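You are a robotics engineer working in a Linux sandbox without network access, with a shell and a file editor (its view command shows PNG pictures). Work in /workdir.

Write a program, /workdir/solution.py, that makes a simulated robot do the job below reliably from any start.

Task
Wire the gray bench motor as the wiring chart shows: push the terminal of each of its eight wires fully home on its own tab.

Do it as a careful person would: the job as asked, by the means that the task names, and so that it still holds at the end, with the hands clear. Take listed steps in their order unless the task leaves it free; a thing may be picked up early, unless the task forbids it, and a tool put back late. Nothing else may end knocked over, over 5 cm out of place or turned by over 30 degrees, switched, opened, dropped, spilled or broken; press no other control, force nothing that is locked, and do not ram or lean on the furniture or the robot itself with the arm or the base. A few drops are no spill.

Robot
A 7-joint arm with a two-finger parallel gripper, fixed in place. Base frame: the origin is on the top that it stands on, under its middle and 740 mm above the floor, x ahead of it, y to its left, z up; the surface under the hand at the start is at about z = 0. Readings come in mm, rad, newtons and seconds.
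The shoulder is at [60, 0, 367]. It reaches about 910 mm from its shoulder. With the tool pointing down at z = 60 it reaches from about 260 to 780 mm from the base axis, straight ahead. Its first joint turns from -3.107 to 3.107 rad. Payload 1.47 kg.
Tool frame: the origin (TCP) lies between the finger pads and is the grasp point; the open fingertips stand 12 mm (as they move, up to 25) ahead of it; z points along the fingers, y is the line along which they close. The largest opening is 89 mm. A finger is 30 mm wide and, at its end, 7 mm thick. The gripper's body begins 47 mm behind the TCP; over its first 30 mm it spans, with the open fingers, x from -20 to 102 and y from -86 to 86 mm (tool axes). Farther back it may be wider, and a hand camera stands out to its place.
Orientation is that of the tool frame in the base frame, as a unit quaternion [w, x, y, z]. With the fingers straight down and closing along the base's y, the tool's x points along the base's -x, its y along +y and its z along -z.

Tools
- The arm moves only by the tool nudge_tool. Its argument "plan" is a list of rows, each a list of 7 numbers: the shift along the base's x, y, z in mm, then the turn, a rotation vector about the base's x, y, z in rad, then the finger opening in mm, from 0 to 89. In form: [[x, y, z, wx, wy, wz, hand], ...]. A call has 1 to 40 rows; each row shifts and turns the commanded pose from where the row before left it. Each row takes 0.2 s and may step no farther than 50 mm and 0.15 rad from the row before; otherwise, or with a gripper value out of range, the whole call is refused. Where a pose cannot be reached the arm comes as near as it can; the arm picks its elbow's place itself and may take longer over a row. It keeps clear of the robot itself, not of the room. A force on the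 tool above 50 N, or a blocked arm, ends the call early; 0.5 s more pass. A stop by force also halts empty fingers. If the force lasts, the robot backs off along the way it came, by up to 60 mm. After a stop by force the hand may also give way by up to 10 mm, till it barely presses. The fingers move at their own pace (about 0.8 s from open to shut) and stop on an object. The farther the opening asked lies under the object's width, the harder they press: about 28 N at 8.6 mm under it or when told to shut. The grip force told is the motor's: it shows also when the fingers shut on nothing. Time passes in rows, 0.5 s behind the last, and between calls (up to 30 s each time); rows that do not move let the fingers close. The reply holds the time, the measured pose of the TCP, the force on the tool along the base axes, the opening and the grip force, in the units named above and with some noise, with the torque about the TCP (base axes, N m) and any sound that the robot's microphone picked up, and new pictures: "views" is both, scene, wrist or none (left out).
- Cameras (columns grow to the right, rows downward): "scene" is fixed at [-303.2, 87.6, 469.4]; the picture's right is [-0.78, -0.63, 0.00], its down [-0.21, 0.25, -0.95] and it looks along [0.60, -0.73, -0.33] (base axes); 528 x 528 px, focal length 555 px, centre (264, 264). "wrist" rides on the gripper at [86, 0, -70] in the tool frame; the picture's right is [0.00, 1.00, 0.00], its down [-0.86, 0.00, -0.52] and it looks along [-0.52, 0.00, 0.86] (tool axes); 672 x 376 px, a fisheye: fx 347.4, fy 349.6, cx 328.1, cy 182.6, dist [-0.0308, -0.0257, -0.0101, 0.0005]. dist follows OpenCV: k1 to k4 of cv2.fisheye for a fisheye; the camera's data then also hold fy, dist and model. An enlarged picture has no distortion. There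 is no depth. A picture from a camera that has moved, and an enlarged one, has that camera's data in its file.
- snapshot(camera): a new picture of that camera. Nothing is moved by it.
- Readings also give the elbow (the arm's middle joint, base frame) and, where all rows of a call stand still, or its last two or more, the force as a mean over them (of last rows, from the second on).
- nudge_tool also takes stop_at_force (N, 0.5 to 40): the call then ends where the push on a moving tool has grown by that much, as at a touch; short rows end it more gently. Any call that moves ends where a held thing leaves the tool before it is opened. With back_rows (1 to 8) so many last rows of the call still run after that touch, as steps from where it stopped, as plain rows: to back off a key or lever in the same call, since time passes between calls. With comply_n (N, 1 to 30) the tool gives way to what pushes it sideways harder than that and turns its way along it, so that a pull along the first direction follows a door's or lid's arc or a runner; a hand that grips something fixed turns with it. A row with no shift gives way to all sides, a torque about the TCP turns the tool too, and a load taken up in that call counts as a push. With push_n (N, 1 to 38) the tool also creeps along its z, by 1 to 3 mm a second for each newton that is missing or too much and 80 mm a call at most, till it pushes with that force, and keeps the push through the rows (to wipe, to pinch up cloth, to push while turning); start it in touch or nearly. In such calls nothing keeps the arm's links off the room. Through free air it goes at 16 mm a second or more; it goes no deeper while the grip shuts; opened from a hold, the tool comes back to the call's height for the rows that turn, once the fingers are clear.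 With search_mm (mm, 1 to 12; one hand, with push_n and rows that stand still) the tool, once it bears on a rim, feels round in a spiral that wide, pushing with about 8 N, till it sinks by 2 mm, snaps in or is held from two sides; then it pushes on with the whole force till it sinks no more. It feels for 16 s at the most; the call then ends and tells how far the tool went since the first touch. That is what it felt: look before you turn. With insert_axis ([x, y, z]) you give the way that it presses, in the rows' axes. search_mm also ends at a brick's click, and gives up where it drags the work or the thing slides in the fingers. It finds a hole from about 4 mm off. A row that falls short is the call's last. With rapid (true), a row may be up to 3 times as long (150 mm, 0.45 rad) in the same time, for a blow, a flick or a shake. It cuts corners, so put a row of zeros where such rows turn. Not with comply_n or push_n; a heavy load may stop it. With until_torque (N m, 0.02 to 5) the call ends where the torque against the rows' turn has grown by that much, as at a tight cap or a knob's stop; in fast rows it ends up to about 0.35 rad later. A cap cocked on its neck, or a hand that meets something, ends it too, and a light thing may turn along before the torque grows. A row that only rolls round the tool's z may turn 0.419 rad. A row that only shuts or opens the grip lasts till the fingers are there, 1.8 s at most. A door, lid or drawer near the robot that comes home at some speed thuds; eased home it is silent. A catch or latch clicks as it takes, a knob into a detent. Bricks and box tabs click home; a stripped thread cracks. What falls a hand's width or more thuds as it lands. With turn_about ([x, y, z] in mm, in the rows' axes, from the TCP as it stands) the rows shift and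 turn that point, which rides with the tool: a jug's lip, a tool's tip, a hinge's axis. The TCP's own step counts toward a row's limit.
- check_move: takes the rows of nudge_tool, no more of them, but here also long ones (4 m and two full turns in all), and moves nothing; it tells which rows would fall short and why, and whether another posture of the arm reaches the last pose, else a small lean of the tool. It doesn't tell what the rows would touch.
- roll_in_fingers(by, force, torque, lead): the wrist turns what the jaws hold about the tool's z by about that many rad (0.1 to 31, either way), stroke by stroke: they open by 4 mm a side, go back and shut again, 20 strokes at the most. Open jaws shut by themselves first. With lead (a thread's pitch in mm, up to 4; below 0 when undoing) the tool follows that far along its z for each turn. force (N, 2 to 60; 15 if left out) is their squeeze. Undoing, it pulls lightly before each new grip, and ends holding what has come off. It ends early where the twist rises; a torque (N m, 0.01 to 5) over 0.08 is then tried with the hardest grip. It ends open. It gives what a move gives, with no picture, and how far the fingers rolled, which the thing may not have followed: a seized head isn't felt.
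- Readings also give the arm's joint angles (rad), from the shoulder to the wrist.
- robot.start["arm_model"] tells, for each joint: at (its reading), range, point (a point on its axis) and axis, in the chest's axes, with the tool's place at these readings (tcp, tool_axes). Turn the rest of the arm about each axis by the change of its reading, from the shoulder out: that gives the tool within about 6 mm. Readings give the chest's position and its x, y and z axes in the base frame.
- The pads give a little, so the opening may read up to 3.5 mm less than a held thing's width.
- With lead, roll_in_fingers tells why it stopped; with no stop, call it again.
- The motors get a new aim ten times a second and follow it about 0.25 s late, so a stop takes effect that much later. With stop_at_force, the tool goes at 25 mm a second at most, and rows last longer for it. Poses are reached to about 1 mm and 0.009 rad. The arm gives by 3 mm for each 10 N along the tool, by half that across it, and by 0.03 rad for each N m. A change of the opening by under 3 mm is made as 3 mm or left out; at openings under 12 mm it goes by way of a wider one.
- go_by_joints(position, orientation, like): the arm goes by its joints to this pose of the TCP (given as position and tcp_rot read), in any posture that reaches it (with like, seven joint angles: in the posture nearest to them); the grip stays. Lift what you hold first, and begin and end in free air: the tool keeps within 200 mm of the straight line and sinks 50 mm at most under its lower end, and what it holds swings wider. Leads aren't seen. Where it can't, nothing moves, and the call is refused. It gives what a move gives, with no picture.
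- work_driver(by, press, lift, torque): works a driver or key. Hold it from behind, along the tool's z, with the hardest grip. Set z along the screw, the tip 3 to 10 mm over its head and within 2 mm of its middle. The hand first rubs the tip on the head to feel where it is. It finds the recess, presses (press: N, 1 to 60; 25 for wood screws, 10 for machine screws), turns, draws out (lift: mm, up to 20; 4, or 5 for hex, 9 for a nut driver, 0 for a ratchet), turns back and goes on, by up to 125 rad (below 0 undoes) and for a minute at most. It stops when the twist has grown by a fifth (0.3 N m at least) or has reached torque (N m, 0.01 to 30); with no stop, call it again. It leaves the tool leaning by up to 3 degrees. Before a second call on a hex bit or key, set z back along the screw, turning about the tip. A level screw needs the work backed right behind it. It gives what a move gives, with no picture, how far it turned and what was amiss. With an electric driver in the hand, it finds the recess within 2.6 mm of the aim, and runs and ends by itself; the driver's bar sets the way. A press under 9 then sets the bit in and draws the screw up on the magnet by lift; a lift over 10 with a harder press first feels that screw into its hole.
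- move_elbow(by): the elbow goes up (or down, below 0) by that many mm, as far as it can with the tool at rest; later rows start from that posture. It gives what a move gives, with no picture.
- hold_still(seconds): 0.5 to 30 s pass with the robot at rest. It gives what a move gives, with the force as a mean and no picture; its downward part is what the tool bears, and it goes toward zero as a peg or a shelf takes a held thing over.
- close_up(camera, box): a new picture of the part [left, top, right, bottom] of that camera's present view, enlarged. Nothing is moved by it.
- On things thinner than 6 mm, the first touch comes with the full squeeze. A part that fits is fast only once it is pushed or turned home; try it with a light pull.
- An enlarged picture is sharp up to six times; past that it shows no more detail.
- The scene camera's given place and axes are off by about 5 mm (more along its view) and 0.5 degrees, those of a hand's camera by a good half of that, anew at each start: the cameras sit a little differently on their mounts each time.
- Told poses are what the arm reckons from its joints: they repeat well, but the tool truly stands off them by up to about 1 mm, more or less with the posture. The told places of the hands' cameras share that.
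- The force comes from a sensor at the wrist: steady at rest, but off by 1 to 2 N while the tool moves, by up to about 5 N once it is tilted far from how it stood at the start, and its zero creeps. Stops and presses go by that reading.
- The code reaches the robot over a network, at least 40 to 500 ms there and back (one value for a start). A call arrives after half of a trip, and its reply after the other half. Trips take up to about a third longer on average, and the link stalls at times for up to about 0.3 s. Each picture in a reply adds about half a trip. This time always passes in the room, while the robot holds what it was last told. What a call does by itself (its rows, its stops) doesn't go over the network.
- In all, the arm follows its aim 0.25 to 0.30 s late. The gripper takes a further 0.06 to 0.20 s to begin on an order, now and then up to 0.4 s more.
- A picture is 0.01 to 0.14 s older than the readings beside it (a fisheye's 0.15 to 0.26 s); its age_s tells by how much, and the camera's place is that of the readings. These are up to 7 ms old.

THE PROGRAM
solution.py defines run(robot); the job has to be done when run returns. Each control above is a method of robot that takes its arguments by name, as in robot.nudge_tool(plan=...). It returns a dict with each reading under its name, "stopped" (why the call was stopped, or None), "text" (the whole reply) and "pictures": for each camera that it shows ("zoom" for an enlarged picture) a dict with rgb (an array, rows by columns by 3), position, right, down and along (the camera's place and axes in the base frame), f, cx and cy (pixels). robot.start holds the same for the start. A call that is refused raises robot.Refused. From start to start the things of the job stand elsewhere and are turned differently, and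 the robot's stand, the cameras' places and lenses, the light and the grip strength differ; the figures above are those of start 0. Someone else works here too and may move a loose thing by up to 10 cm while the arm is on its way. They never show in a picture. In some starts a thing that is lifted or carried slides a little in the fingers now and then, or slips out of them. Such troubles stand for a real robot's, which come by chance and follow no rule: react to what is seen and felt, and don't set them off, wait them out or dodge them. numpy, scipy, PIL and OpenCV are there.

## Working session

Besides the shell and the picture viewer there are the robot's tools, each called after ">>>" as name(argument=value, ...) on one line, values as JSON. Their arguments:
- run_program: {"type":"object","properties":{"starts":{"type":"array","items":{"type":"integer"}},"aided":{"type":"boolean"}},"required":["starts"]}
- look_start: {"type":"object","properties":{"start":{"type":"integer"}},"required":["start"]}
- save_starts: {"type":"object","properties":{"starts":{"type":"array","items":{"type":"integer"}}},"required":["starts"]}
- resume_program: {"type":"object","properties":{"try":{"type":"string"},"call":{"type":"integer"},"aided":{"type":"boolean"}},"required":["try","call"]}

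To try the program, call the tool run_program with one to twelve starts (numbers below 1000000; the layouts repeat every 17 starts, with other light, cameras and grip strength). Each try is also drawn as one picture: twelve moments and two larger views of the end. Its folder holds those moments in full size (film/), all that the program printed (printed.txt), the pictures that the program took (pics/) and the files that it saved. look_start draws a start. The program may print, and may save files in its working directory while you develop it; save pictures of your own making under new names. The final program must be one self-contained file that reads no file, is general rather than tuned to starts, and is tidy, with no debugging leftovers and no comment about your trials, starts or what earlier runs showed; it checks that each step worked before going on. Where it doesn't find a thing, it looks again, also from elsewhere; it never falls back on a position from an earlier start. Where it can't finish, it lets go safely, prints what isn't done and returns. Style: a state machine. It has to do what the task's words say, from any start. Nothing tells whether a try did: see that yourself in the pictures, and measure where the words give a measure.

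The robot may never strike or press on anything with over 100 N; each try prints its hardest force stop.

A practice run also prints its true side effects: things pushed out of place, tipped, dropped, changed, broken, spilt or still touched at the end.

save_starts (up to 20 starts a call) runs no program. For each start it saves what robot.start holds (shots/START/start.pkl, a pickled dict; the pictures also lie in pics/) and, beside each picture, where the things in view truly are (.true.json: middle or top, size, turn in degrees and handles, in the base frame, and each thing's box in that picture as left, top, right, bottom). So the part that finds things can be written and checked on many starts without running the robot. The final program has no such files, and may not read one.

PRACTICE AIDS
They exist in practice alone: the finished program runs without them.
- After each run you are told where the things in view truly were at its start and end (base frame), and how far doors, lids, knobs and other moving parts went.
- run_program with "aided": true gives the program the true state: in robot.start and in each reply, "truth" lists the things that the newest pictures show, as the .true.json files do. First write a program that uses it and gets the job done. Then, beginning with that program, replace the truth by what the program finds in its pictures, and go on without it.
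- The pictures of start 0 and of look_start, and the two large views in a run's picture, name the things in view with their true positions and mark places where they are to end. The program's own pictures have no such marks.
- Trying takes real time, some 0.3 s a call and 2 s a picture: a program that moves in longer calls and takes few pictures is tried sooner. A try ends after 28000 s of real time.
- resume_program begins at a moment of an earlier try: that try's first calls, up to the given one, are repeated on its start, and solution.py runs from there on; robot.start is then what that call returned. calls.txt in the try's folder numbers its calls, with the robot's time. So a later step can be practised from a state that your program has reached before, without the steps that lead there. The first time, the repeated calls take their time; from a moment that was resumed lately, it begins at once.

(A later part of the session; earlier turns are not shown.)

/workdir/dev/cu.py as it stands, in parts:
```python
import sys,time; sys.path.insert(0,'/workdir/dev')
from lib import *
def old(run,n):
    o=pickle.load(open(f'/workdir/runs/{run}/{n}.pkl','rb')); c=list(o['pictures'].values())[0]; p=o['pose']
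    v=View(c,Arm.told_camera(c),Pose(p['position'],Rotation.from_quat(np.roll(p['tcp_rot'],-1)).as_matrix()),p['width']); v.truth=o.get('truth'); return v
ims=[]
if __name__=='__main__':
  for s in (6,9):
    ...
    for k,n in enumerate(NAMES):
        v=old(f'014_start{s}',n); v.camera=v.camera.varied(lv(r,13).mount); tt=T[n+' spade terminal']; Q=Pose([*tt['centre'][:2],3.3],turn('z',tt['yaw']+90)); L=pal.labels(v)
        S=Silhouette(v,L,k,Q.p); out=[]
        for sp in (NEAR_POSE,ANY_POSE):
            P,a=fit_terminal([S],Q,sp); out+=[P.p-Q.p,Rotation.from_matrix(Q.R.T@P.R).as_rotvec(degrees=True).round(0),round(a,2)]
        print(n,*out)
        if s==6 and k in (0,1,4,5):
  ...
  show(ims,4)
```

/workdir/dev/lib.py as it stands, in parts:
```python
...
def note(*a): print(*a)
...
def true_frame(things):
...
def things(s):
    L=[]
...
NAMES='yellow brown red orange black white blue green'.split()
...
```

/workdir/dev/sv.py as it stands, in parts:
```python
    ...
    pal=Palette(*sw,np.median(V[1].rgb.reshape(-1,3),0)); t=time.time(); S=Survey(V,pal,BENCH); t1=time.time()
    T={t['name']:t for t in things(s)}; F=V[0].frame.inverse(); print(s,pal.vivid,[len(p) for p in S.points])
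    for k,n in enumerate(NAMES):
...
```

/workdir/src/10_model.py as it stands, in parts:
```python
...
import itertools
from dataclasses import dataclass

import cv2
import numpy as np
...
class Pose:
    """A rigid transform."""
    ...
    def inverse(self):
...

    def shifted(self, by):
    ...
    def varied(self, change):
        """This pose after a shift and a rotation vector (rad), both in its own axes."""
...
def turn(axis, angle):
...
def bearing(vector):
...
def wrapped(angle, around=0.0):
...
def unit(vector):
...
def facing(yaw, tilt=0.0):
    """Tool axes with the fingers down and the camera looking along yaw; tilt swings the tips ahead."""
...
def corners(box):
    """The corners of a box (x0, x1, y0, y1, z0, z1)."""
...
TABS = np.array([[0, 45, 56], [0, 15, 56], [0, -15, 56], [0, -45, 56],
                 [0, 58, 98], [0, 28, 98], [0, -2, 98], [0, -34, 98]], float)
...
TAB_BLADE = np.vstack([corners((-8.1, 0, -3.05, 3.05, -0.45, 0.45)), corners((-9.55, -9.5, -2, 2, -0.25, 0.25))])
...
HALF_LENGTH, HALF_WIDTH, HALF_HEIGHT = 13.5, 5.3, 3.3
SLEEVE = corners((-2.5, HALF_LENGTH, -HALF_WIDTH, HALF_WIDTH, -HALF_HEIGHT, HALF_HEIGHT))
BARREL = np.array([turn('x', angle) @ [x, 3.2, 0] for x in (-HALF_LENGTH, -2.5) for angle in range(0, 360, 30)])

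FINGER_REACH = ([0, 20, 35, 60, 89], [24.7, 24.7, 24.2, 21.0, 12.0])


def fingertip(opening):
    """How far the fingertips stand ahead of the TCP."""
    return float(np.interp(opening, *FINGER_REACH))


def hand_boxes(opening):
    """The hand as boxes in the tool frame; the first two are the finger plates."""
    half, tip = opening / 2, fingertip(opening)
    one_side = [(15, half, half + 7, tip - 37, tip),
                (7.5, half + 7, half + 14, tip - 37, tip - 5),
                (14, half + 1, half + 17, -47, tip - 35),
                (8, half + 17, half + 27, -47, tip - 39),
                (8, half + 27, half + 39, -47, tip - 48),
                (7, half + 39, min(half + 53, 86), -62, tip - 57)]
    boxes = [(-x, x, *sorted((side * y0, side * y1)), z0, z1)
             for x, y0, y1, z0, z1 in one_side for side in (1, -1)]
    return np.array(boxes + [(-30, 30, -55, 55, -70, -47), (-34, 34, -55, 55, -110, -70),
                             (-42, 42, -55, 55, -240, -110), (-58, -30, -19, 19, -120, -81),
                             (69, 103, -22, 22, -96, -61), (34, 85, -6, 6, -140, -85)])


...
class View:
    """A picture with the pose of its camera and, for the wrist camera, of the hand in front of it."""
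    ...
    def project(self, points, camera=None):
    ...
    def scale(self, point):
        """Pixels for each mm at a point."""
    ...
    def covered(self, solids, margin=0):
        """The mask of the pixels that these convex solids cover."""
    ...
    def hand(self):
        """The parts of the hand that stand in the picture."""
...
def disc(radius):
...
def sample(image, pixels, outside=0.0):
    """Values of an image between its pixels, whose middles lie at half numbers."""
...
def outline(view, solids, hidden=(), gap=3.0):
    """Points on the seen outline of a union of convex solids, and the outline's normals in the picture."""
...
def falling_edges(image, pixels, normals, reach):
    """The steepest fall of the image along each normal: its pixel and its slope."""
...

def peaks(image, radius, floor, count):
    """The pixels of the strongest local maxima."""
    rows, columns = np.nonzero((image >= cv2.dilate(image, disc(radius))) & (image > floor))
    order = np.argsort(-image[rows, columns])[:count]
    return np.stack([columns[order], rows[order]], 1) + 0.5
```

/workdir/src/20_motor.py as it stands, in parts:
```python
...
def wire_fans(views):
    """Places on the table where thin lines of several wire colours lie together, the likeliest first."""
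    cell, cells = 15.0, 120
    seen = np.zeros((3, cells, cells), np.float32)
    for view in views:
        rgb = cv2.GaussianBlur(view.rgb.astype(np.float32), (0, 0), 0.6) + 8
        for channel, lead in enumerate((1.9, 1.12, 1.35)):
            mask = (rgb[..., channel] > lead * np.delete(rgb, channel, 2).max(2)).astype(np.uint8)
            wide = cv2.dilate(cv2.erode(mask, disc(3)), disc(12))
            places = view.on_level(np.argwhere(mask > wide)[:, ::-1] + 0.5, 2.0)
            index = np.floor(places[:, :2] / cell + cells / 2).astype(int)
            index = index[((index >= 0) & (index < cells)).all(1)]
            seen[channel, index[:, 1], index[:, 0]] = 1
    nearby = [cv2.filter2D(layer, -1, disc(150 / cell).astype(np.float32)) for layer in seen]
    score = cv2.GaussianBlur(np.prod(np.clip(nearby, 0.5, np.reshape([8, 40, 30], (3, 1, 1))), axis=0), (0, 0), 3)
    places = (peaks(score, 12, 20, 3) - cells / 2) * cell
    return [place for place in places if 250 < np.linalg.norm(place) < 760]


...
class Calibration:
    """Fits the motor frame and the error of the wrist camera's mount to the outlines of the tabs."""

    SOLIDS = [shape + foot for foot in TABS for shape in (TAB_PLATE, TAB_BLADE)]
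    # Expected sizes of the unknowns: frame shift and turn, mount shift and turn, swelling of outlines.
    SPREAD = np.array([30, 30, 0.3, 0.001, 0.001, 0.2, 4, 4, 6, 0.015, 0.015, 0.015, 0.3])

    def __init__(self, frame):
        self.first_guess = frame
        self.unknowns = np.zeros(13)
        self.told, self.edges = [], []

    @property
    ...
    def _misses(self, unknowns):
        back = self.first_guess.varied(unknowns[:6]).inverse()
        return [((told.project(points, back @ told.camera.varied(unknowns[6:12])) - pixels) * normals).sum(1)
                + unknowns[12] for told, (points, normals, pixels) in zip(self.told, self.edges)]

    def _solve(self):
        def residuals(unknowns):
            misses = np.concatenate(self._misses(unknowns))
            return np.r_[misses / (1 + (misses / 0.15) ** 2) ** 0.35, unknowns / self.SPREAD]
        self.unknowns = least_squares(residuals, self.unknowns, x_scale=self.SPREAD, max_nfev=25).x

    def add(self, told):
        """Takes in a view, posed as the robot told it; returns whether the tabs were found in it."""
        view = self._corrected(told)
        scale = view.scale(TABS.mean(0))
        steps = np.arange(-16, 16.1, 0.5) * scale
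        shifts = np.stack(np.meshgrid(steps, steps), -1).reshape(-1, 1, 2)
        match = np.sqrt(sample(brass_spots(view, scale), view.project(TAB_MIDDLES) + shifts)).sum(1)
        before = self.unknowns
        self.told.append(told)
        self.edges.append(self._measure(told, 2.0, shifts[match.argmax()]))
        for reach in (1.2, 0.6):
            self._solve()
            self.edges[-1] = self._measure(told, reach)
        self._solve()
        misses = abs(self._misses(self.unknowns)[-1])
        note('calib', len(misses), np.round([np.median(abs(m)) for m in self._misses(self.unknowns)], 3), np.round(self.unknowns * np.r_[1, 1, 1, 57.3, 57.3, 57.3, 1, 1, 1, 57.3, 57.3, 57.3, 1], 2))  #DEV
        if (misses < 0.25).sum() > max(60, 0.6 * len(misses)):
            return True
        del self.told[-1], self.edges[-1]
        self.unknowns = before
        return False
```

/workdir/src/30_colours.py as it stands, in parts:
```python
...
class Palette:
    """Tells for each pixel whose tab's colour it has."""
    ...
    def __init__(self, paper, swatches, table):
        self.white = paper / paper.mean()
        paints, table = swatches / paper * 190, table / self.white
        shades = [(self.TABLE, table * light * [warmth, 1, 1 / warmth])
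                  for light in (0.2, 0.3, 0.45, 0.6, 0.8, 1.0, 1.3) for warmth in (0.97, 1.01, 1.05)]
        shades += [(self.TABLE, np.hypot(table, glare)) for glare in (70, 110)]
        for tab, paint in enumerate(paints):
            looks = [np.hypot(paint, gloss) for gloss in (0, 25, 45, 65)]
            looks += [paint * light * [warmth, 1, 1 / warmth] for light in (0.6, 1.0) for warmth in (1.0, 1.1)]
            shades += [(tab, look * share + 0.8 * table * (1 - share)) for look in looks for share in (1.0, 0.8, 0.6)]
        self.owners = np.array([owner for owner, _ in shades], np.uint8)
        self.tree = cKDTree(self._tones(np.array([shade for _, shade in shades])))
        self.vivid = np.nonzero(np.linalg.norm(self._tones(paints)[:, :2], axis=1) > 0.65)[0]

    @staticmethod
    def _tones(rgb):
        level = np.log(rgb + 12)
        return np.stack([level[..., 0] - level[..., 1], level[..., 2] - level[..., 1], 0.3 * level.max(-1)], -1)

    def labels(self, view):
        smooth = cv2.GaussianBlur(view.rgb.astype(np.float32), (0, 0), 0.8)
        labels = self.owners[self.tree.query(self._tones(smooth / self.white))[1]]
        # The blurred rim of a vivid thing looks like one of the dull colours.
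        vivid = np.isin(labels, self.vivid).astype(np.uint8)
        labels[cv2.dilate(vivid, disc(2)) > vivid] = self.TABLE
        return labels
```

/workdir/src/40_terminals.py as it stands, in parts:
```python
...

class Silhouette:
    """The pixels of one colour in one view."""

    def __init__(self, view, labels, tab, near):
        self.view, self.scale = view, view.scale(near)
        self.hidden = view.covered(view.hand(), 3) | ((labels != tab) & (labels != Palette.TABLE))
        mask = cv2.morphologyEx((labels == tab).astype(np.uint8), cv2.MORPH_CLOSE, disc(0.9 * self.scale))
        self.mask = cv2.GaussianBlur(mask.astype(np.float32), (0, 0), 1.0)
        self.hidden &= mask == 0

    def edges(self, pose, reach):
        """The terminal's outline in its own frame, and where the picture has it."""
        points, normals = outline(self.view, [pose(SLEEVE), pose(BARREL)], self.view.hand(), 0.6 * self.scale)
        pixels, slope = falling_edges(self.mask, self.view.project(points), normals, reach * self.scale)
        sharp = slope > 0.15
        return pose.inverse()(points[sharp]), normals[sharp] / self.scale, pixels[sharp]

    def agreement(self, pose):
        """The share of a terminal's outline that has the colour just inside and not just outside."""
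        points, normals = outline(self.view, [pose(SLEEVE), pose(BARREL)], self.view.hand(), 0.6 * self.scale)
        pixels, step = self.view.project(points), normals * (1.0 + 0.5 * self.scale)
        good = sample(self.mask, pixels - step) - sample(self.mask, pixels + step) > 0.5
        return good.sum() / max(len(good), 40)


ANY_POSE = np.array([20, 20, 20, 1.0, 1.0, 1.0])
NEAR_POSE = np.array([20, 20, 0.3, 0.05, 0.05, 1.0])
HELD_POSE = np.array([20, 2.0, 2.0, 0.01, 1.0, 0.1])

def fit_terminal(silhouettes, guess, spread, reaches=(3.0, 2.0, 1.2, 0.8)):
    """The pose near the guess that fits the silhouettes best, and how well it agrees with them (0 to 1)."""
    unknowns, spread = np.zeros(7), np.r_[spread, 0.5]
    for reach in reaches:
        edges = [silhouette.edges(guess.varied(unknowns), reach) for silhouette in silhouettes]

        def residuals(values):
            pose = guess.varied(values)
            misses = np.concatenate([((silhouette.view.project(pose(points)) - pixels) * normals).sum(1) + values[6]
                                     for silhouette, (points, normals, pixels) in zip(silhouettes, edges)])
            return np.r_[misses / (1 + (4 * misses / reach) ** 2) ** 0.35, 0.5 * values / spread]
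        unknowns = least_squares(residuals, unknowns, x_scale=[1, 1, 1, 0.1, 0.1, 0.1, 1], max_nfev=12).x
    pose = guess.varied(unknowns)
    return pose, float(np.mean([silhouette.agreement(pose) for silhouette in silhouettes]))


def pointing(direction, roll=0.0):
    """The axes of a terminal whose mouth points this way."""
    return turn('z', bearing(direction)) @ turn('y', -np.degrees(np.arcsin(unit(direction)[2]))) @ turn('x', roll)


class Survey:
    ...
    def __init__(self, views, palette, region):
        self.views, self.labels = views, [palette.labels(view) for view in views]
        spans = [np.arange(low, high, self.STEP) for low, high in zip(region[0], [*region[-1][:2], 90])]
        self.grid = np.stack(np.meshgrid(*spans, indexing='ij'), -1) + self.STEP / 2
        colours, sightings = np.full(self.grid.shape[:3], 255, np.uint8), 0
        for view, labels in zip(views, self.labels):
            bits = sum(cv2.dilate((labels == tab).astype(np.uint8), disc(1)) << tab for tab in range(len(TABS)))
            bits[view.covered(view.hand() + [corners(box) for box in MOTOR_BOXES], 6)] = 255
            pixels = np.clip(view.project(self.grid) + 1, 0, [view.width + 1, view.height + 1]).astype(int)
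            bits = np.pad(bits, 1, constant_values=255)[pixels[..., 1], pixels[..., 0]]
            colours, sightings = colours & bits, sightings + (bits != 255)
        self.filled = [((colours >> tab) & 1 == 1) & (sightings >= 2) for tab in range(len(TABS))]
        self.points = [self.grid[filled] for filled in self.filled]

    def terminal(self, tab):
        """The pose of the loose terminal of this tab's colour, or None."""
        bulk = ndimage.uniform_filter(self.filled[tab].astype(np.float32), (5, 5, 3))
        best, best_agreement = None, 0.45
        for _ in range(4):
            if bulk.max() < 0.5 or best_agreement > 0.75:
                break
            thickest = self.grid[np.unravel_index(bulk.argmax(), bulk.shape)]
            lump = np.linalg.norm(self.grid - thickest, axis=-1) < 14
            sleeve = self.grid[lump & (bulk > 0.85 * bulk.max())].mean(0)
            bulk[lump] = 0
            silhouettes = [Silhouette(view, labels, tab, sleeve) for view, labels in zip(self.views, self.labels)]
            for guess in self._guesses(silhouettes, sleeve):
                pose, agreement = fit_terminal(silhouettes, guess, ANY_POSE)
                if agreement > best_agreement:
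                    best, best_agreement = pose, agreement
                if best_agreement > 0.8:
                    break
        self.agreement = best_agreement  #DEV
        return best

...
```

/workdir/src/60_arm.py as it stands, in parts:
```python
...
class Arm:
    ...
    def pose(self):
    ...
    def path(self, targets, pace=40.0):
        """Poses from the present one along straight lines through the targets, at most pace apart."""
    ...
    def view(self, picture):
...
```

View /workdir/v/a.png

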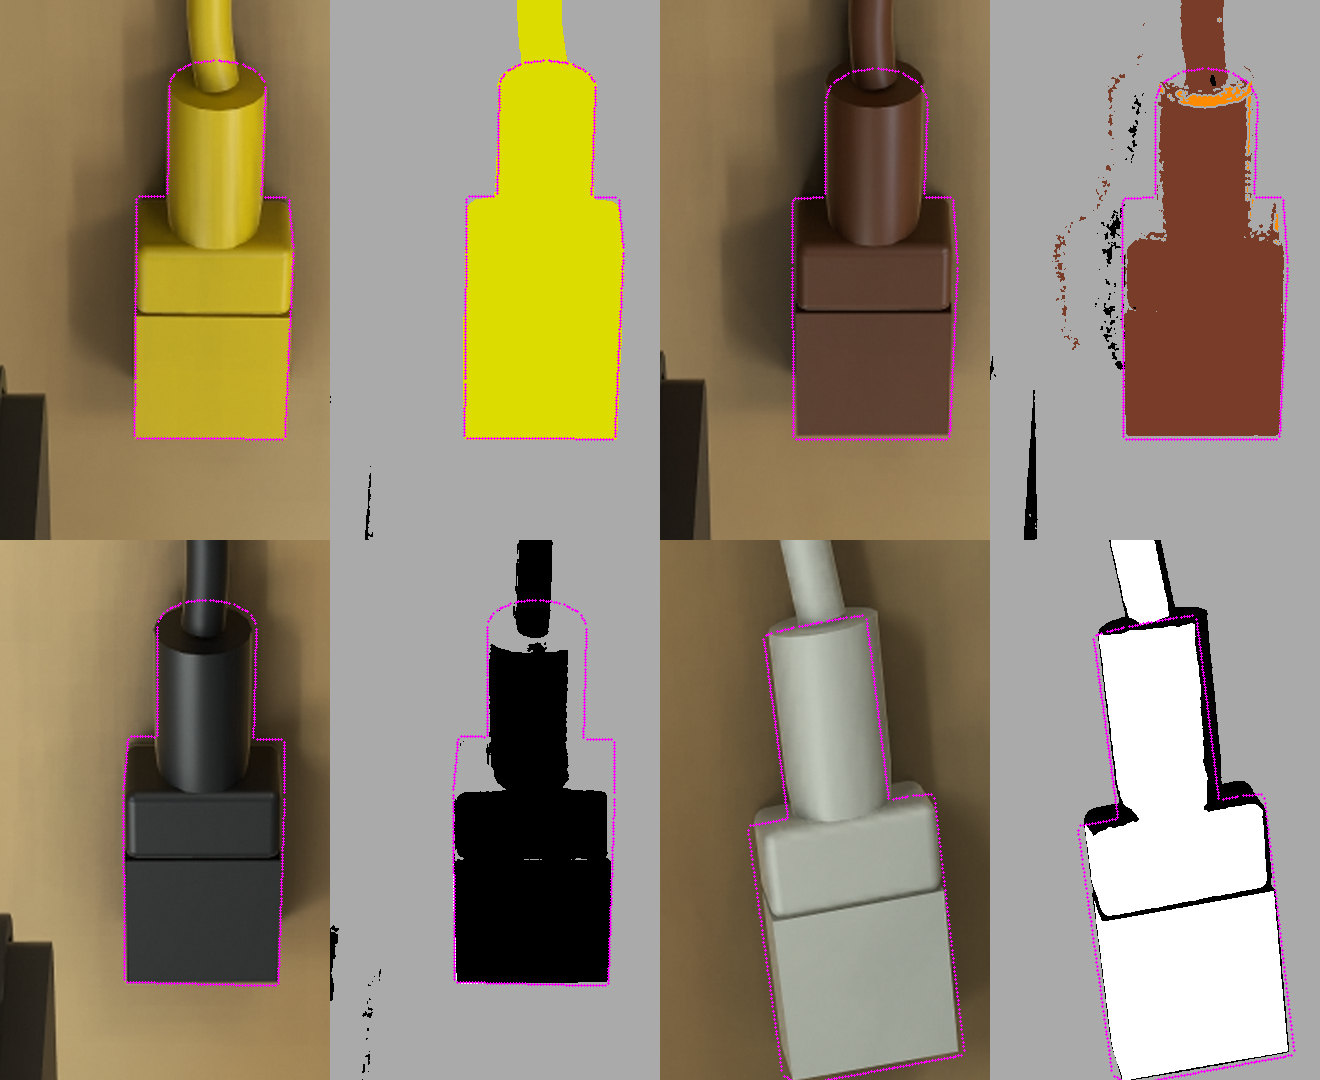

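```bash
cd /workdir && python - <<'E'
p='src/30_colours.py'; s=open(p).read()
s=s.replace("for light in (0.6, 1.0) for warmth in (1.0, 1.1)]","for light in (0.5, 0.7, 1.0) for warmth in (1.0, 1.1)]")
s=s.replace("\n\n    @staticmethod\n    def _tones","\n        self.dark = np.nonzero(paints.max(1) < 135)[0]\n\n    @staticmethod\n    def _tones")
s=s.replace("""    def labels(self, view):
""","""    @lru_cache(maxsize=8)
    def labels(self, view):
""")
open(p,'w').write(s)
p='src/10_model.py'; s=open(p).read()
s=s.replace("from dataclasses import dataclass\n","from dataclasses import dataclass\nfrom functools import lru_cache\n")
open(p,'w').write(s)
p='src/40_terminals.py'; s=open(p).read()
a=s.index("class Silhouette"); b=s.index("ANY_POSE =")
s=s[:a]+'''class Silhouette:
    """The pixels of one colour in one view."""

    def __init__(self, view, palette, tab, near):
        self.view, self.scale = view, view.scale(near)
        mask = (palette.labels(view) == tab).astype(np.float32)
        self.mask = cv2.GaussianBlur(cv2.morphologyEx(mask, cv2.MORPH_CLOSE, disc(0.9 * self.scale)), (0, 0), 1.0)
        # The shaded sides of a dark thing show no colour, so its outline is taken from the brightness.
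        self.figure = view.rgb[..., 1].astype(np.float32) / -90 if tab in palette.dark else self.mask

    def edges(self, pose, reach):
        """The terminal's outline in its own frame, its normals, and where and how sharply the picture has it."""
        points, normals = outline(self.view, [pose(SLEEVE), pose(BARREL)], self.view.hand(), 0.6 * self.scale)
        pixels, slope = falling_edges(self.figure, self.view.project(points), normals, reach * self.scale)
        return pose.inverse()(points), normals / self.scale, pixels, slope > 0.035

    def agreement(self, pose):
        """The share of the terminal's outline that is in the picture, times the share that has its colour."""
        points, _, pixels, sharp = self.edges(pose, 1.0)
        close = np.linalg.norm(self.view.project(pose(points)) - pixels, axis=1) < 1.0 + 0.3 * self.scale
        inside = pose([[x, y, 0] for x in (1, 4, 7, 10) for y in (-2, 2)] + [[x, 0, 0] for x in (-8, -5)])
        return (close & sharp).sum() / max(len(close), 40) * sample(self.mask, self.view.project(inside)).mean()


'''+s[b:]
s=s.replace("""            misses = np.concatenate([((silhouette.view.project(pose(points)) - pixels) * normals).sum(1) + values[6]
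                                     for silhouette, (points, normals, pixels) in zip(silhouettes, edges)])
""","""            misses = np.concatenate([
                ((seen.view.project(pose(points)) - pixels) * normals).sum(1)[sharp] + values[6] / seen.scale
                for seen, (points, normals, pixels, sharp) in zip(silhouettes, edges)])
""").replace("np.r_[spread, 0.5]","np.r_[spread, 0.7]")
s=s.replace("self.views, self.labels = views, [palette.labels(view) for view in views]","self.views, self.palette = views, palette")
s=s.replace("        for view, labels in zip(views, self.labels):\n            bits","        for view in views:\n            labels = palette.labels(view)\n            bits")
s=s.replace("[Silhouette(view, labels, tab, sleeve) for view, labels in zip(self.views, self.labels)]","[Silhouette(view, self.palette, tab, sleeve) for view in self.views]")
open(p,'w').write(s)
E
sed -i 's/Silhouette(v,L,k/Silhouette(v,pal,k/' dev/cu.py; sed -i 's/S.labels\[\(.\)\]/pal.labels(V[\1])/g; s/pal.vivid,/pal.vivid,pal.dark,/' dev/sv.py; python dev/cu.py;  python dev/sv.py | sed 's/array//g' | grep "brown\|black\|white\|\[0 2"
```

```text
yellow [ 0.95 -0.53  0.04] [-0. -1. -1.] 0.95 [ 0.95 -1.72  1.74] [-0.  0. -1.] 0.96
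brown [ 1.24 -0.28 -0.02] [-0. -1.  0.] 0.86 [ 1.32  1.41 -2.49] [ 0. -3.  0.] 0.89
red [ 0.58 -0.23  0.  ] [ 0. -0.  0.] 0.05 [ 0.27 -0.39  0.98] [ 0. -5.  2.] 0.04
orange [ 0.97 -0.71  0.03] [ 0. -1. -0.] 0.81 [ 0.92 -2.51  2.65] [ 1.  1. -0.] 0.81
black [-0.48 -0.11 -0.01] [ 0. -1.  1.] 0.89 [-0.59 -1.47 -2.02] [ 0. -4.  0.] 0.9
white [-0.3  -0.09 -0.04] [-0. -0.  0.] 0.74 [ 0.38 -2.22 -5.42] [ -3. -18.  -1.] 0.92
blue [ 0.26  0.03 -0.01] [ 0. -0. -0.] 0.93 [ 0.69  0.64 -0.88] [ 1. -1.  0.] 0.93
green [-0.38 -0.27  0.03] [-0. -1.  0.] 0.96 [-0.5   0.69  1.37] [-0. -1.  0.] 0.96
yellow [ 0.26 -0.27  0.03] [ 0. -1.  0.] 0.96 [ 0.19 -1.32  1.55] [0. 0. 0.] 0.94
brown [-0.03  0.34 -0.03] [-0. -1. -0.] 0.86 [ 0.09  1.92 -2.46] [-0. -4. -0.] 0.86
red [-0.09  0.27 -0.02] [-1. -0.  0.] 0.89 [ 0.89  3.13 -2.81] [ 0. -2.  1.] 0.92
orange [-0.07 -0.12  0.03] [-0. -1. -0.] 0.96 [-0.05 -1.08  1.44] [-1.  1. -0.] 0.94
black [-1.98 -0.65 -0.01] [-0. -1.  0.] 0.93 [-1.87 -1.78 -1.8 ] [-0. -4.  0.] 0.96
white [-1.42 -0.92  0.  ] [-0.  0.  0.] 0.81 [-1.94 -1.1   1.01] [2. 6. 3.] 0.79
blue [-0.27 -0.18 -0.01] [-0. -0.  0.] 0.86 [ 0.2   0.39 -0.75] [-0. -1.  1.] 0.88
green [-2.26 -0.07  0.03] [-0. -1. -0.] 0.96 [-2.25  0.87  1.38] [-0. -0. -0.] 0.95
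1 [0 2 3 6 7] [1 4] [1646, 1203, 1621, 1945, 1083, 1532, 1344, 1653]
   brown (([1.08, 0.31, 0.35]), ([ 5.,  2., -1.])) 0.92
   black (([ 0.55, -0.69,  0.67]), ([-0.,  1.,  1.])) 0.98
   white (([ 0.4 , -0.75,  2.38]), ([-2.,  2.,  1.])) 0.96
2 [0 2 3 6 7] [1 4] [1915, 1437, 1327, 1791, 1148, 1817, 1381, 1302]
   brown (([-0.1 , -1.26, -0.74]), ([15.,  4., -3.])) 0.88
   black (([-0.98, -1.05, -0.66]), ([-1.,  1.,  1.])) 0.98
   white (([-0.55, -0.94,  0.14]), ([3., 3., 2.])) 0.92
3 [0 2 3 6 7] [1 4] [1633, 1128, 1520, 1877, 1247, 1832, 1677, 1294]
   brown (([ 2.03, -0.76, -1.27]), ([32.,  8., -5.])) 0.84
   black (([ 0.97, -0.37,  0.17]), ([-2., -0., -0.])) 0.97
   white (([0.41, 0.14, 1.05]), ([1., 1., 2.])) 0.88
6 [0 2 3 6 7] [1 4] [1873, 1457, 1516, 2038, 1180, 1504, 1641, 1398]
   brown (([ 0.92, -0.52,  0.22]), ([ 3.,  0., -0.])) 0.88
   black (([ 0.16, -0.62,  0.05]), ([ 1., -0.,  1.])) 0.98
   white (([ 0.  , -0.67,  1.49]), ([-7.,  0.,  1.])) 0.97
9 [0 2 3 6 7] [1 4] [1523, 1340, 1300, 1994, 972, 1401, 1407, 1252]
   brown (([ 0.65, -0.74, -0.75]), ([-5.,  2., -1.])) 0.85
   black (([-0.46, -0.85, -0.64]), ([-1., -1., -1.])) 0.98
   white (([-1.12, -0.99,  2.69]), ([-30.,  -4.,  -2.])) 0.93
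10 [0 2 3 6 7] [1 4] [1936, 1772, 1369, 2108, 1319, 1853, 1365, 1445]
   brown (([ 0.65,  1.08, -0.99]), ([24.,  9., -7.])) 0.88
   black (([-0.04,  0.53,  0.95]), ([-2.,  1.,  1.])) 0.97
   white (([-0.74,  0.52,  1.8 ]), ([-7.,  2.,  1.])) 0.95
11 [0 2 3 6 7] [1 4] [1614, 1191, 1691, 1935, 1140, 1898, 1469, 1479]
   brown (([ 0.5 , -0.8 , -0.11]), ([18., -2., -2.])) 0.85
   black (([-0.1 , -0.38,  0.7 ]), ([-1.,  1.,  1.])) 0.9
   white (([-1.19, -0.44,  2.3 ]), ([-17.,  -3.,  -1.])) 0.88
15 [0 2 3 6 7] [1 4] [1770, 1434, 1969, 1924, 1213, 1685, 1200, 1495]
   brown (([ 0.87,  0.25, -0.14]), ([14.,  7., -4.])) 0.87
   black (([-0.08,  0.98,  0.52]), ([-2., -0.,  0.])) 0.97
   white (([0.24, 0.81, 1.36]), ([-1.,  3.,  1.])) 0.91
```

```bash
cd /workdir && python - <<'E'
p='src/10_model.py'; s=open(p).read()
a=s.index("FINGER_REACH ="); b=s.index("def hand_boxes")
s=s[:a].rstrip()+'''


def fingertip(opening):
    """How far the fingertips stand ahead of the TCP; they swing on links of 55 mm."""
    return float(np.sqrt(55 ** 2 - (opening / 2 - 8.5) ** 2) - 29.8)


'''+s[b:]
open(p,'w').write(s)

p='src/20_motor.py'; s=open(p).read()
s=s.replace('''the outlines of the tabs."""''','''the outlines of tabs and fingers."""''')
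s=s.replace("        self.told, self.edges = [], []\n","        self.told, self.edges, self.fingers = [], [], []\n")
s=s.replace('''            misses = np.concatenate(self._misses(unknowns))
            return np.r_[misses / (1 + (misses / 0.15) ** 2) ** 0.35, unknowns / self.SPREAD]
''','''            fingers = [4 * softened(edge_misses(told, told.camera.varied(unknowns[6:12]), *edges), 0.3)
                       for told, edges in self.fingers]
            return np.concatenate([*(softened(misses, 0.15) for misses in self._misses(unknowns)),
                                   *fingers, unknowns / self.SPREAD])
''')
s=s.replace('''        return [((told.project(points, back @ told.camera.varied(unknowns[6:12])) - pixels) * normals).sum(1)
                + unknowns[12] for told, (points, normals, pixels) in zip(self.told, self.edges)]
''','''        return [edge_misses(told, back @ told.camera.varied(unknowns[6:12]), *edges) + unknowns[12]
                for told, edges in zip(self.told, self.edges)]
''')
s=s.replace("    def add(self, told):","    def add_board(self, told):")
s=s.rstrip()+'''

    def add_fingers(self, told):
        """Takes in a view of the nearly shut fingers before the table; returns whether their edges were found."""
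        told = View(told.picture, told.tool.inverse() @ told.camera, opening=told.opening)
        half = told.opening / 2
        flanks = [([15, side * (half + 7.2), z], [side, 0]) for side in (1, -1) for z in np.linspace(14, 20, 12)]
        tips = [([15, side * (half + y), 23.7], [0, -1]) for side in (1, -1) for y in np.linspace(3.8, 5.8, 12)]
        points, normals = (np.array(part, float) for part in zip(*flanks, *tips))
        scale = told.scale(points[0])
        pixels, slope = falling_edges(-told.rgb.mean(2), told.project(points, told.camera.varied(self.mount)),
                                      normals, 1.8 * scale)
        sharp = slope > 5
        self.fingers.append((told, (points[sharp], normals[sharp] / scale, pixels[sharp])))
        self._solve()
        note('fingers', sharp.sum(), edge_misses(told, told.camera.varied(self.mount), *self.fingers[-1][1])[::6], np.round([np.median(abs(m)) for m in self._misses(self.unknowns)], 3), np.round(self.unknowns * np.r_[1, 1, 1, 57.3, 57.3, 57.3, 1, 1, 1, 57.3, 57.3, 57.3, 1], 2))  #DEV
        return sharp.mean() > 0.5


'''
open(p,'w').write(s)

p='src/10_model.py'; s=open(p).read()
s=s.replace('''def peaks(''','''def edge_misses(view, camera, points, normals, pixels):
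    """How far the points lie outside the edges found for them."""
    return ((view.project(points, camera) - pixels) * normals).sum(1)


def softened(misses, size):
    """Residuals for a least-squares fit in which misses far above this size count for little."""
    return misses / (1 + (misses / size) ** 2) ** 0.35


def peaks(''')
open(p,'w').write(s)

p='src/40_terminals.py'; s=open(p).read()
a=s.index("            pose = guess.varied(values)"); b=s.index("        unknowns = least_squares")
s=s[:a]+'''            back = guess.varied(values).inverse()
            misses = [edge_misses(seen.view, back @ seen.view.camera, *edge)[sharp] + values[6] / seen.scale
                      for seen, (*edge, sharp) in zip(silhouettes, edges)]
            return np.r_[softened(np.concatenate(misses), reach / 4), 0.5 * values / spread]
'''+s[b:]
s=s.replace("NEAR_POSE = np.array([20, 20, 0.3, 0.05, 0.05, 1.0])","LYING_POSE = np.array([20, 20, 0.02, 0.002, 0.002, 1.0])")
s=s.replace("HELD_POSE = np.array([20, 2.0, 2.0, 0.01, 1.0, 0.1])","HELD_POSE = np.array([20, 2.0, 0.3, 0.002, 1.0, 0.1])")
s=s.replace('''                pose, agreement = fit_terminal(silhouettes, guess, ANY_POSE)
''','''                pose, agreement = fit_loose(silhouettes, guess)
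''')
s=s.replace('''def pointing(direction, roll=0.0):
    """The axes of a terminal whose mouth points this way."""
    return turn('z', bearing(direction)) @ turn('y', -np.degrees(np.arcsin(unit(direction)[2]))) @ turn('x', roll)
''','''def lying(place, heading):
    """The pose of a terminal flat on the table."""
    return Pose([place[0], place[1], HALF_HEIGHT], turn('z', heading))


def attitude(terminal):
    """A terminal's heading, the rise of its mouth, and its roll; upside down is as good as upright."""
    heading, dip, roll = Rotation.from_matrix(terminal.R).as_euler('ZYX', degrees=True)
    return heading, -dip, wrapped(2 * roll) / 2


def fit_loose(silhouettes, guess):
    """Like fit_terminal, but takes the terminal to lie flat unless the pictures speak against it."""
    free, free_agreement = fit_terminal(silhouettes, guess, ANY_POSE)
    flat, flat_agreement = fit_terminal(silhouettes, lying(free.p, attitude(free)[0]), LYING_POSE, (2.0, 1.2, 0.8))
    return (flat, flat_agreement) if flat_agreement > free_agreement - 0.15 else (free, free_agreement)
''')
s=s.replace('''    def terminal(self, tab):''','''    def narrow(self, view):
        """Drops the places that a further view shows to be empty."""
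        shown = (self.palette.labels(view) != Palette.TABLE) | view.covered(view.hand(), 6)
        self.points = [points[sample(shown, view.project(points), 1.0) > 0] for points in self.points]

    def terminal(self, tab):''')
open(p,'w').write(s)
E
sed -i 's/NEAR_POSE/LYING_POSE/' dev/cu.py
cat > src/50_plan.py <<'E'
# ---------------------------------------------------------------- planning grasps

STICK_OUT = 25.5        # from the TCP to the mouth of a held terminal; keeps the fingers off the upper tabs
HOLD_DEPTH = 22.5       # from the TCP down to the axis of a held terminal
FLOOR_GAP = 0.6         # under the fingertips while they shut
CLEARANCE = 2.0


@dataclass
class Grasp:
    """Where the hand shuts on a terminal."""
    tool: Pose
    opening: float
    width: float            # what the fingers should then hold
    landing: Pose           # where they come down, before they slide along the table to tool
    cost: float = 0.0


def lattice(box, step):
    spans = [np.linspace(low, high, int(np.ceil((high - low) / step)) + 1) for low, high in np.reshape(box, (3, 2))]
    return np.stack(np.meshgrid(*spans), -1).reshape(-1, 3)


TERMINAL_POINTS = np.vstack([lattice((-2.5, HALF_LENGTH, -HALF_WIDTH, HALF_WIDTH, -HALF_HEIGHT, HALF_HEIGHT), 7),
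                             lattice((-HALF_LENGTH, -6, -2.7, 2.7, -2.7, 2.7), 6)])
MOTOR_POINTS = np.vstack([*(TAB_BLADE + foot for foot in TABS),
                          lattice((0, 0, -62, 72, 43, 125), 7), lattice((5, 5, -105, 105, 25, 132), 7),
                          lattice((25, 25, -130, 130, 0, 140), 10), lattice((50, 140, -130, 130, 163, 163), 20)])


def seat(tab):
    """The pose of a terminal that is fully home on this tab."""
    return Pose(TABS[tab] - [HALF_LENGTH, 0, 0])


def obstacles(terminals):
    return np.vstack([MOTOR_POINTS, *(terminal(TERMINAL_POINTS) for terminal in terminals)])


def clearance(tool, opening, points, approach=80.0):
    """The least distance from these points to the hand, which comes in that far along its fingers."""
    boxes = hand_boxes(opening)
    local = tool.inverse()(points)[:, None]
    gaps = np.maximum(boxes[:, 0::2] - [0, 0, approach] - local, local - boxes[:, 1::2])
    return float(np.linalg.norm(np.maximum(gaps, 0), axis=2).min())


def finger_height(tool, opening):
    """The height of the fingers' lowest corner."""
    return min(tool(corners(box))[:, 2].min() for box in hand_boxes(opening)[:2])


def covered_area(local, x_range, y_range):
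    """How many square mm of a strip on both sides of the x axis have a point above or below them."""
    x, y = local[:, 0], abs(local[:, 1])
    cells = local[(x > x_range[0]) & (x < x_range[1]) & (y >= y_range[0]) & (y < y_range[1]), :2] // 2
    return 4.0 * len(np.unique(cells @ [1, 1000]))


def crowding(grasp, own, foreign):
    """How much wire would get under the fingers, between them, or in the way of their slide."""
    half = grasp.opening / 2
    fingers, gap = (half, half + 7), (0, half)
    back = grasp.landing.inverse()
    own, foreign, slide = back(own), back(foreign), back(grasp.tool.p)[0]
    return (covered_area(np.vstack([own, foreign]), (-15, 15), fingers) + 2 * covered_area(foreign, (-15, 15), gap)
            + 0.3 * covered_area(foreign, (min(slide, 0) - 15, max(slide, 0) + 15), (0, half + 7)))


def side_tool(terminal, reverse):
    """The tool's pose for holding a terminal by its sides, with the camera behind it or, reversed, ahead of it."""
    heading, rise, _ = attitude(terminal)
    rise = float(np.clip(rise, -25, 25))
    R = facing(heading + 180, -rise) if reverse else facing(heading, rise)
    tool = Pose(terminal([HALF_LENGTH - STICK_OUT, 0, 0]) - HOLD_DEPTH * R[:, 2], R)
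    return tool.shifted([0, 0, max(FLOOR_GAP - finger_height(tool, 17), 0)])


def side_grasps(terminal, reverse):
    tool = side_tool(terminal, reverse)
    for slide in (0, 10, -10, 20, -20, 35, -35):
        for opening, aside in ((17, 0), (14, 0), (19, 2), (19, -2), (23, 4), (23, -4)):
            at = tool @ Pose([0, aside, 0])
            cost = abs(opening - 17) + (8 + 0.2 * abs(slide)) * (slide != 0)
            yield Grasp(at, opening, 2 * HALF_WIDTH, at.shifted(slide * unit(at.R[:, 0] * [1, 1, 0])), cost)


def end_grasps(terminal):
    """Holds from mouth to barrel, just above the wire; leaning back, they reach close to the motor."""
    heading, opening = attitude(terminal)[0], 35.0
    for yaw in (heading + 90, heading - 90):
        for tilt, along, cost in ((3, 0, 0), (4, -7, 2), (12, 10, 10), (18, 10.5, 14), (24, 11, 18), (30, 11, 22)):
            R = facing(yaw, tilt)
            tool = Pose(terminal.p - [0, 0, 1.1] - R @ [along, 0, fingertip(2 * HALF_LENGTH)], R)
            yield Grasp(tool, opening, 2 * HALF_LENGTH, tool, 60 + cost)


def best_grasp(grasps, points, own, foreign, extra_cost):
    """The cheapest of these grasps that keeps the hand clear of the points, or None."""
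    grasps = list(grasps)
    own, foreign = (wire[np.linalg.norm(wire[:, :2] - grasps[0].tool.p[:2], axis=1) < 70] for wire in (own, foreign))
    for grasp in grasps:
        weight = 1.0 if grasp.width < HALF_LENGTH else 0.1
        grasp.cost += weight * crowding(grasp, own, foreign) + extra_cost(grasp)
    for grasp in sorted(grasps, key=lambda grasp: grasp.cost):
        halfway = grasp.tool.shifted((grasp.landing.p - grasp.tool.p) / 2)
        if all(clearance(tool, grasp.opening, points) >= CLEARANCE for tool in (grasp.tool, halfway, grasp.landing)):
            return grasp
    return None


E
cat > dev/len.py <<'E'
import sys; sys.path.insert(0,'/workdir/dev')
from lib import *
for s in range(17):
    T={t['name']:t for t in things(s)}; F=true_frame(things(s)).inverse(); P={}
    for k,n in enumerate(NAMES):
        if n+' spade terminal' in T: tt=T[n+' spade terminal']; P[k]=F@Pose([*tt['centre'][:2],3.3],turn('z',tt['yaw']+90))
    out=[]
    for k in (2,5,3,1,4):
        if k not in P: continue
        pts=obstacles([p for j,p in P.items() if j!=k]); e=np.zeros((0,3))
        g=best_grasp([*side_grasps(P[k],k>=4),*end_grasps(P[k])],pts,e,e,lambda g:0)
        out.append(f"{NAMES[k]}({-P[k].p[0]:.0f},{P[k].p[1]:.0f}):{g and round(g.cost)}")
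    print(s,*out)
E
python dev/len.py; python dev/sv.py | sed 's/array//g' | grep -v "0\.,  \?-\?0\.," | grep "^  "
```

```text
0 red(50,-84):60 white(50,52):62 orange(84,-40):0 brown(114,-32):0 black(102,48):0
1 red(46,-92):70 white(66,74):2 orange(74,-70):60 brown(110,-60):2 black(96,74):0
2 red(38,-36):74 white(50,55):62 orange(83,-91):0 brown(109,-27):0 black(108,62):0
3 red(58,-88):60 white(60,62):60 orange(72,-40):0 brown(112,-96):0 black(116,94):0
4 red(26,-82):78 white(78,34):0 orange(82,-28):0 brown(102,-80):0 black(102,86):0
5 red(60,-96):0 white(58,58):60 orange(82,-46):0 brown(114,-78):0 black(102,40):0
6 red(48,-54):70 white(54,98):0 orange(78,-92):0 brown(80,-46):0 black(80,40):0
7 red(54,-68):62 white(74,90):0 orange(84,-44):3 brown(114,-54):0 black(110,102):0
8 red(48,-90):62 white(48,82):62 orange(82,-44):0 brown(102,-90):0 black(84,64):0
9 red(34,-28):78 white(34,82):74 orange(86,-76):0 brown(116,-36):0 black(92,100):0
10 red(56,-34):60 white(35,32):78 orange(89,-40):60 brown(116,-48):2 black(109,32):0
11 red(41,-85):74 white(42,44):74 orange(74,-62):0 brown(109,-89):0 black(94,90):0
12 red(38,-42):74 white(54,68):62 orange(74,-24):0 brown(102,-74):0 black(84,46):2
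13 red(52,-64):62 white(54,70):60 orange(84,-82):0 brown(116,-82):0 black(124,76):0
14 red(48,-38):70 white(34,66):74 orange(78,-58):0 brown(112,-44):0 black(106,56):0
15 red(24,-78):78 white(46,40):74 orange(80,-52):0 brown(110,-38):0 black(120,56):0
16 red(34,-24):78 white(38,64):74 orange(76,-44):60 brown(106,-74):0 black(110,74):0
```

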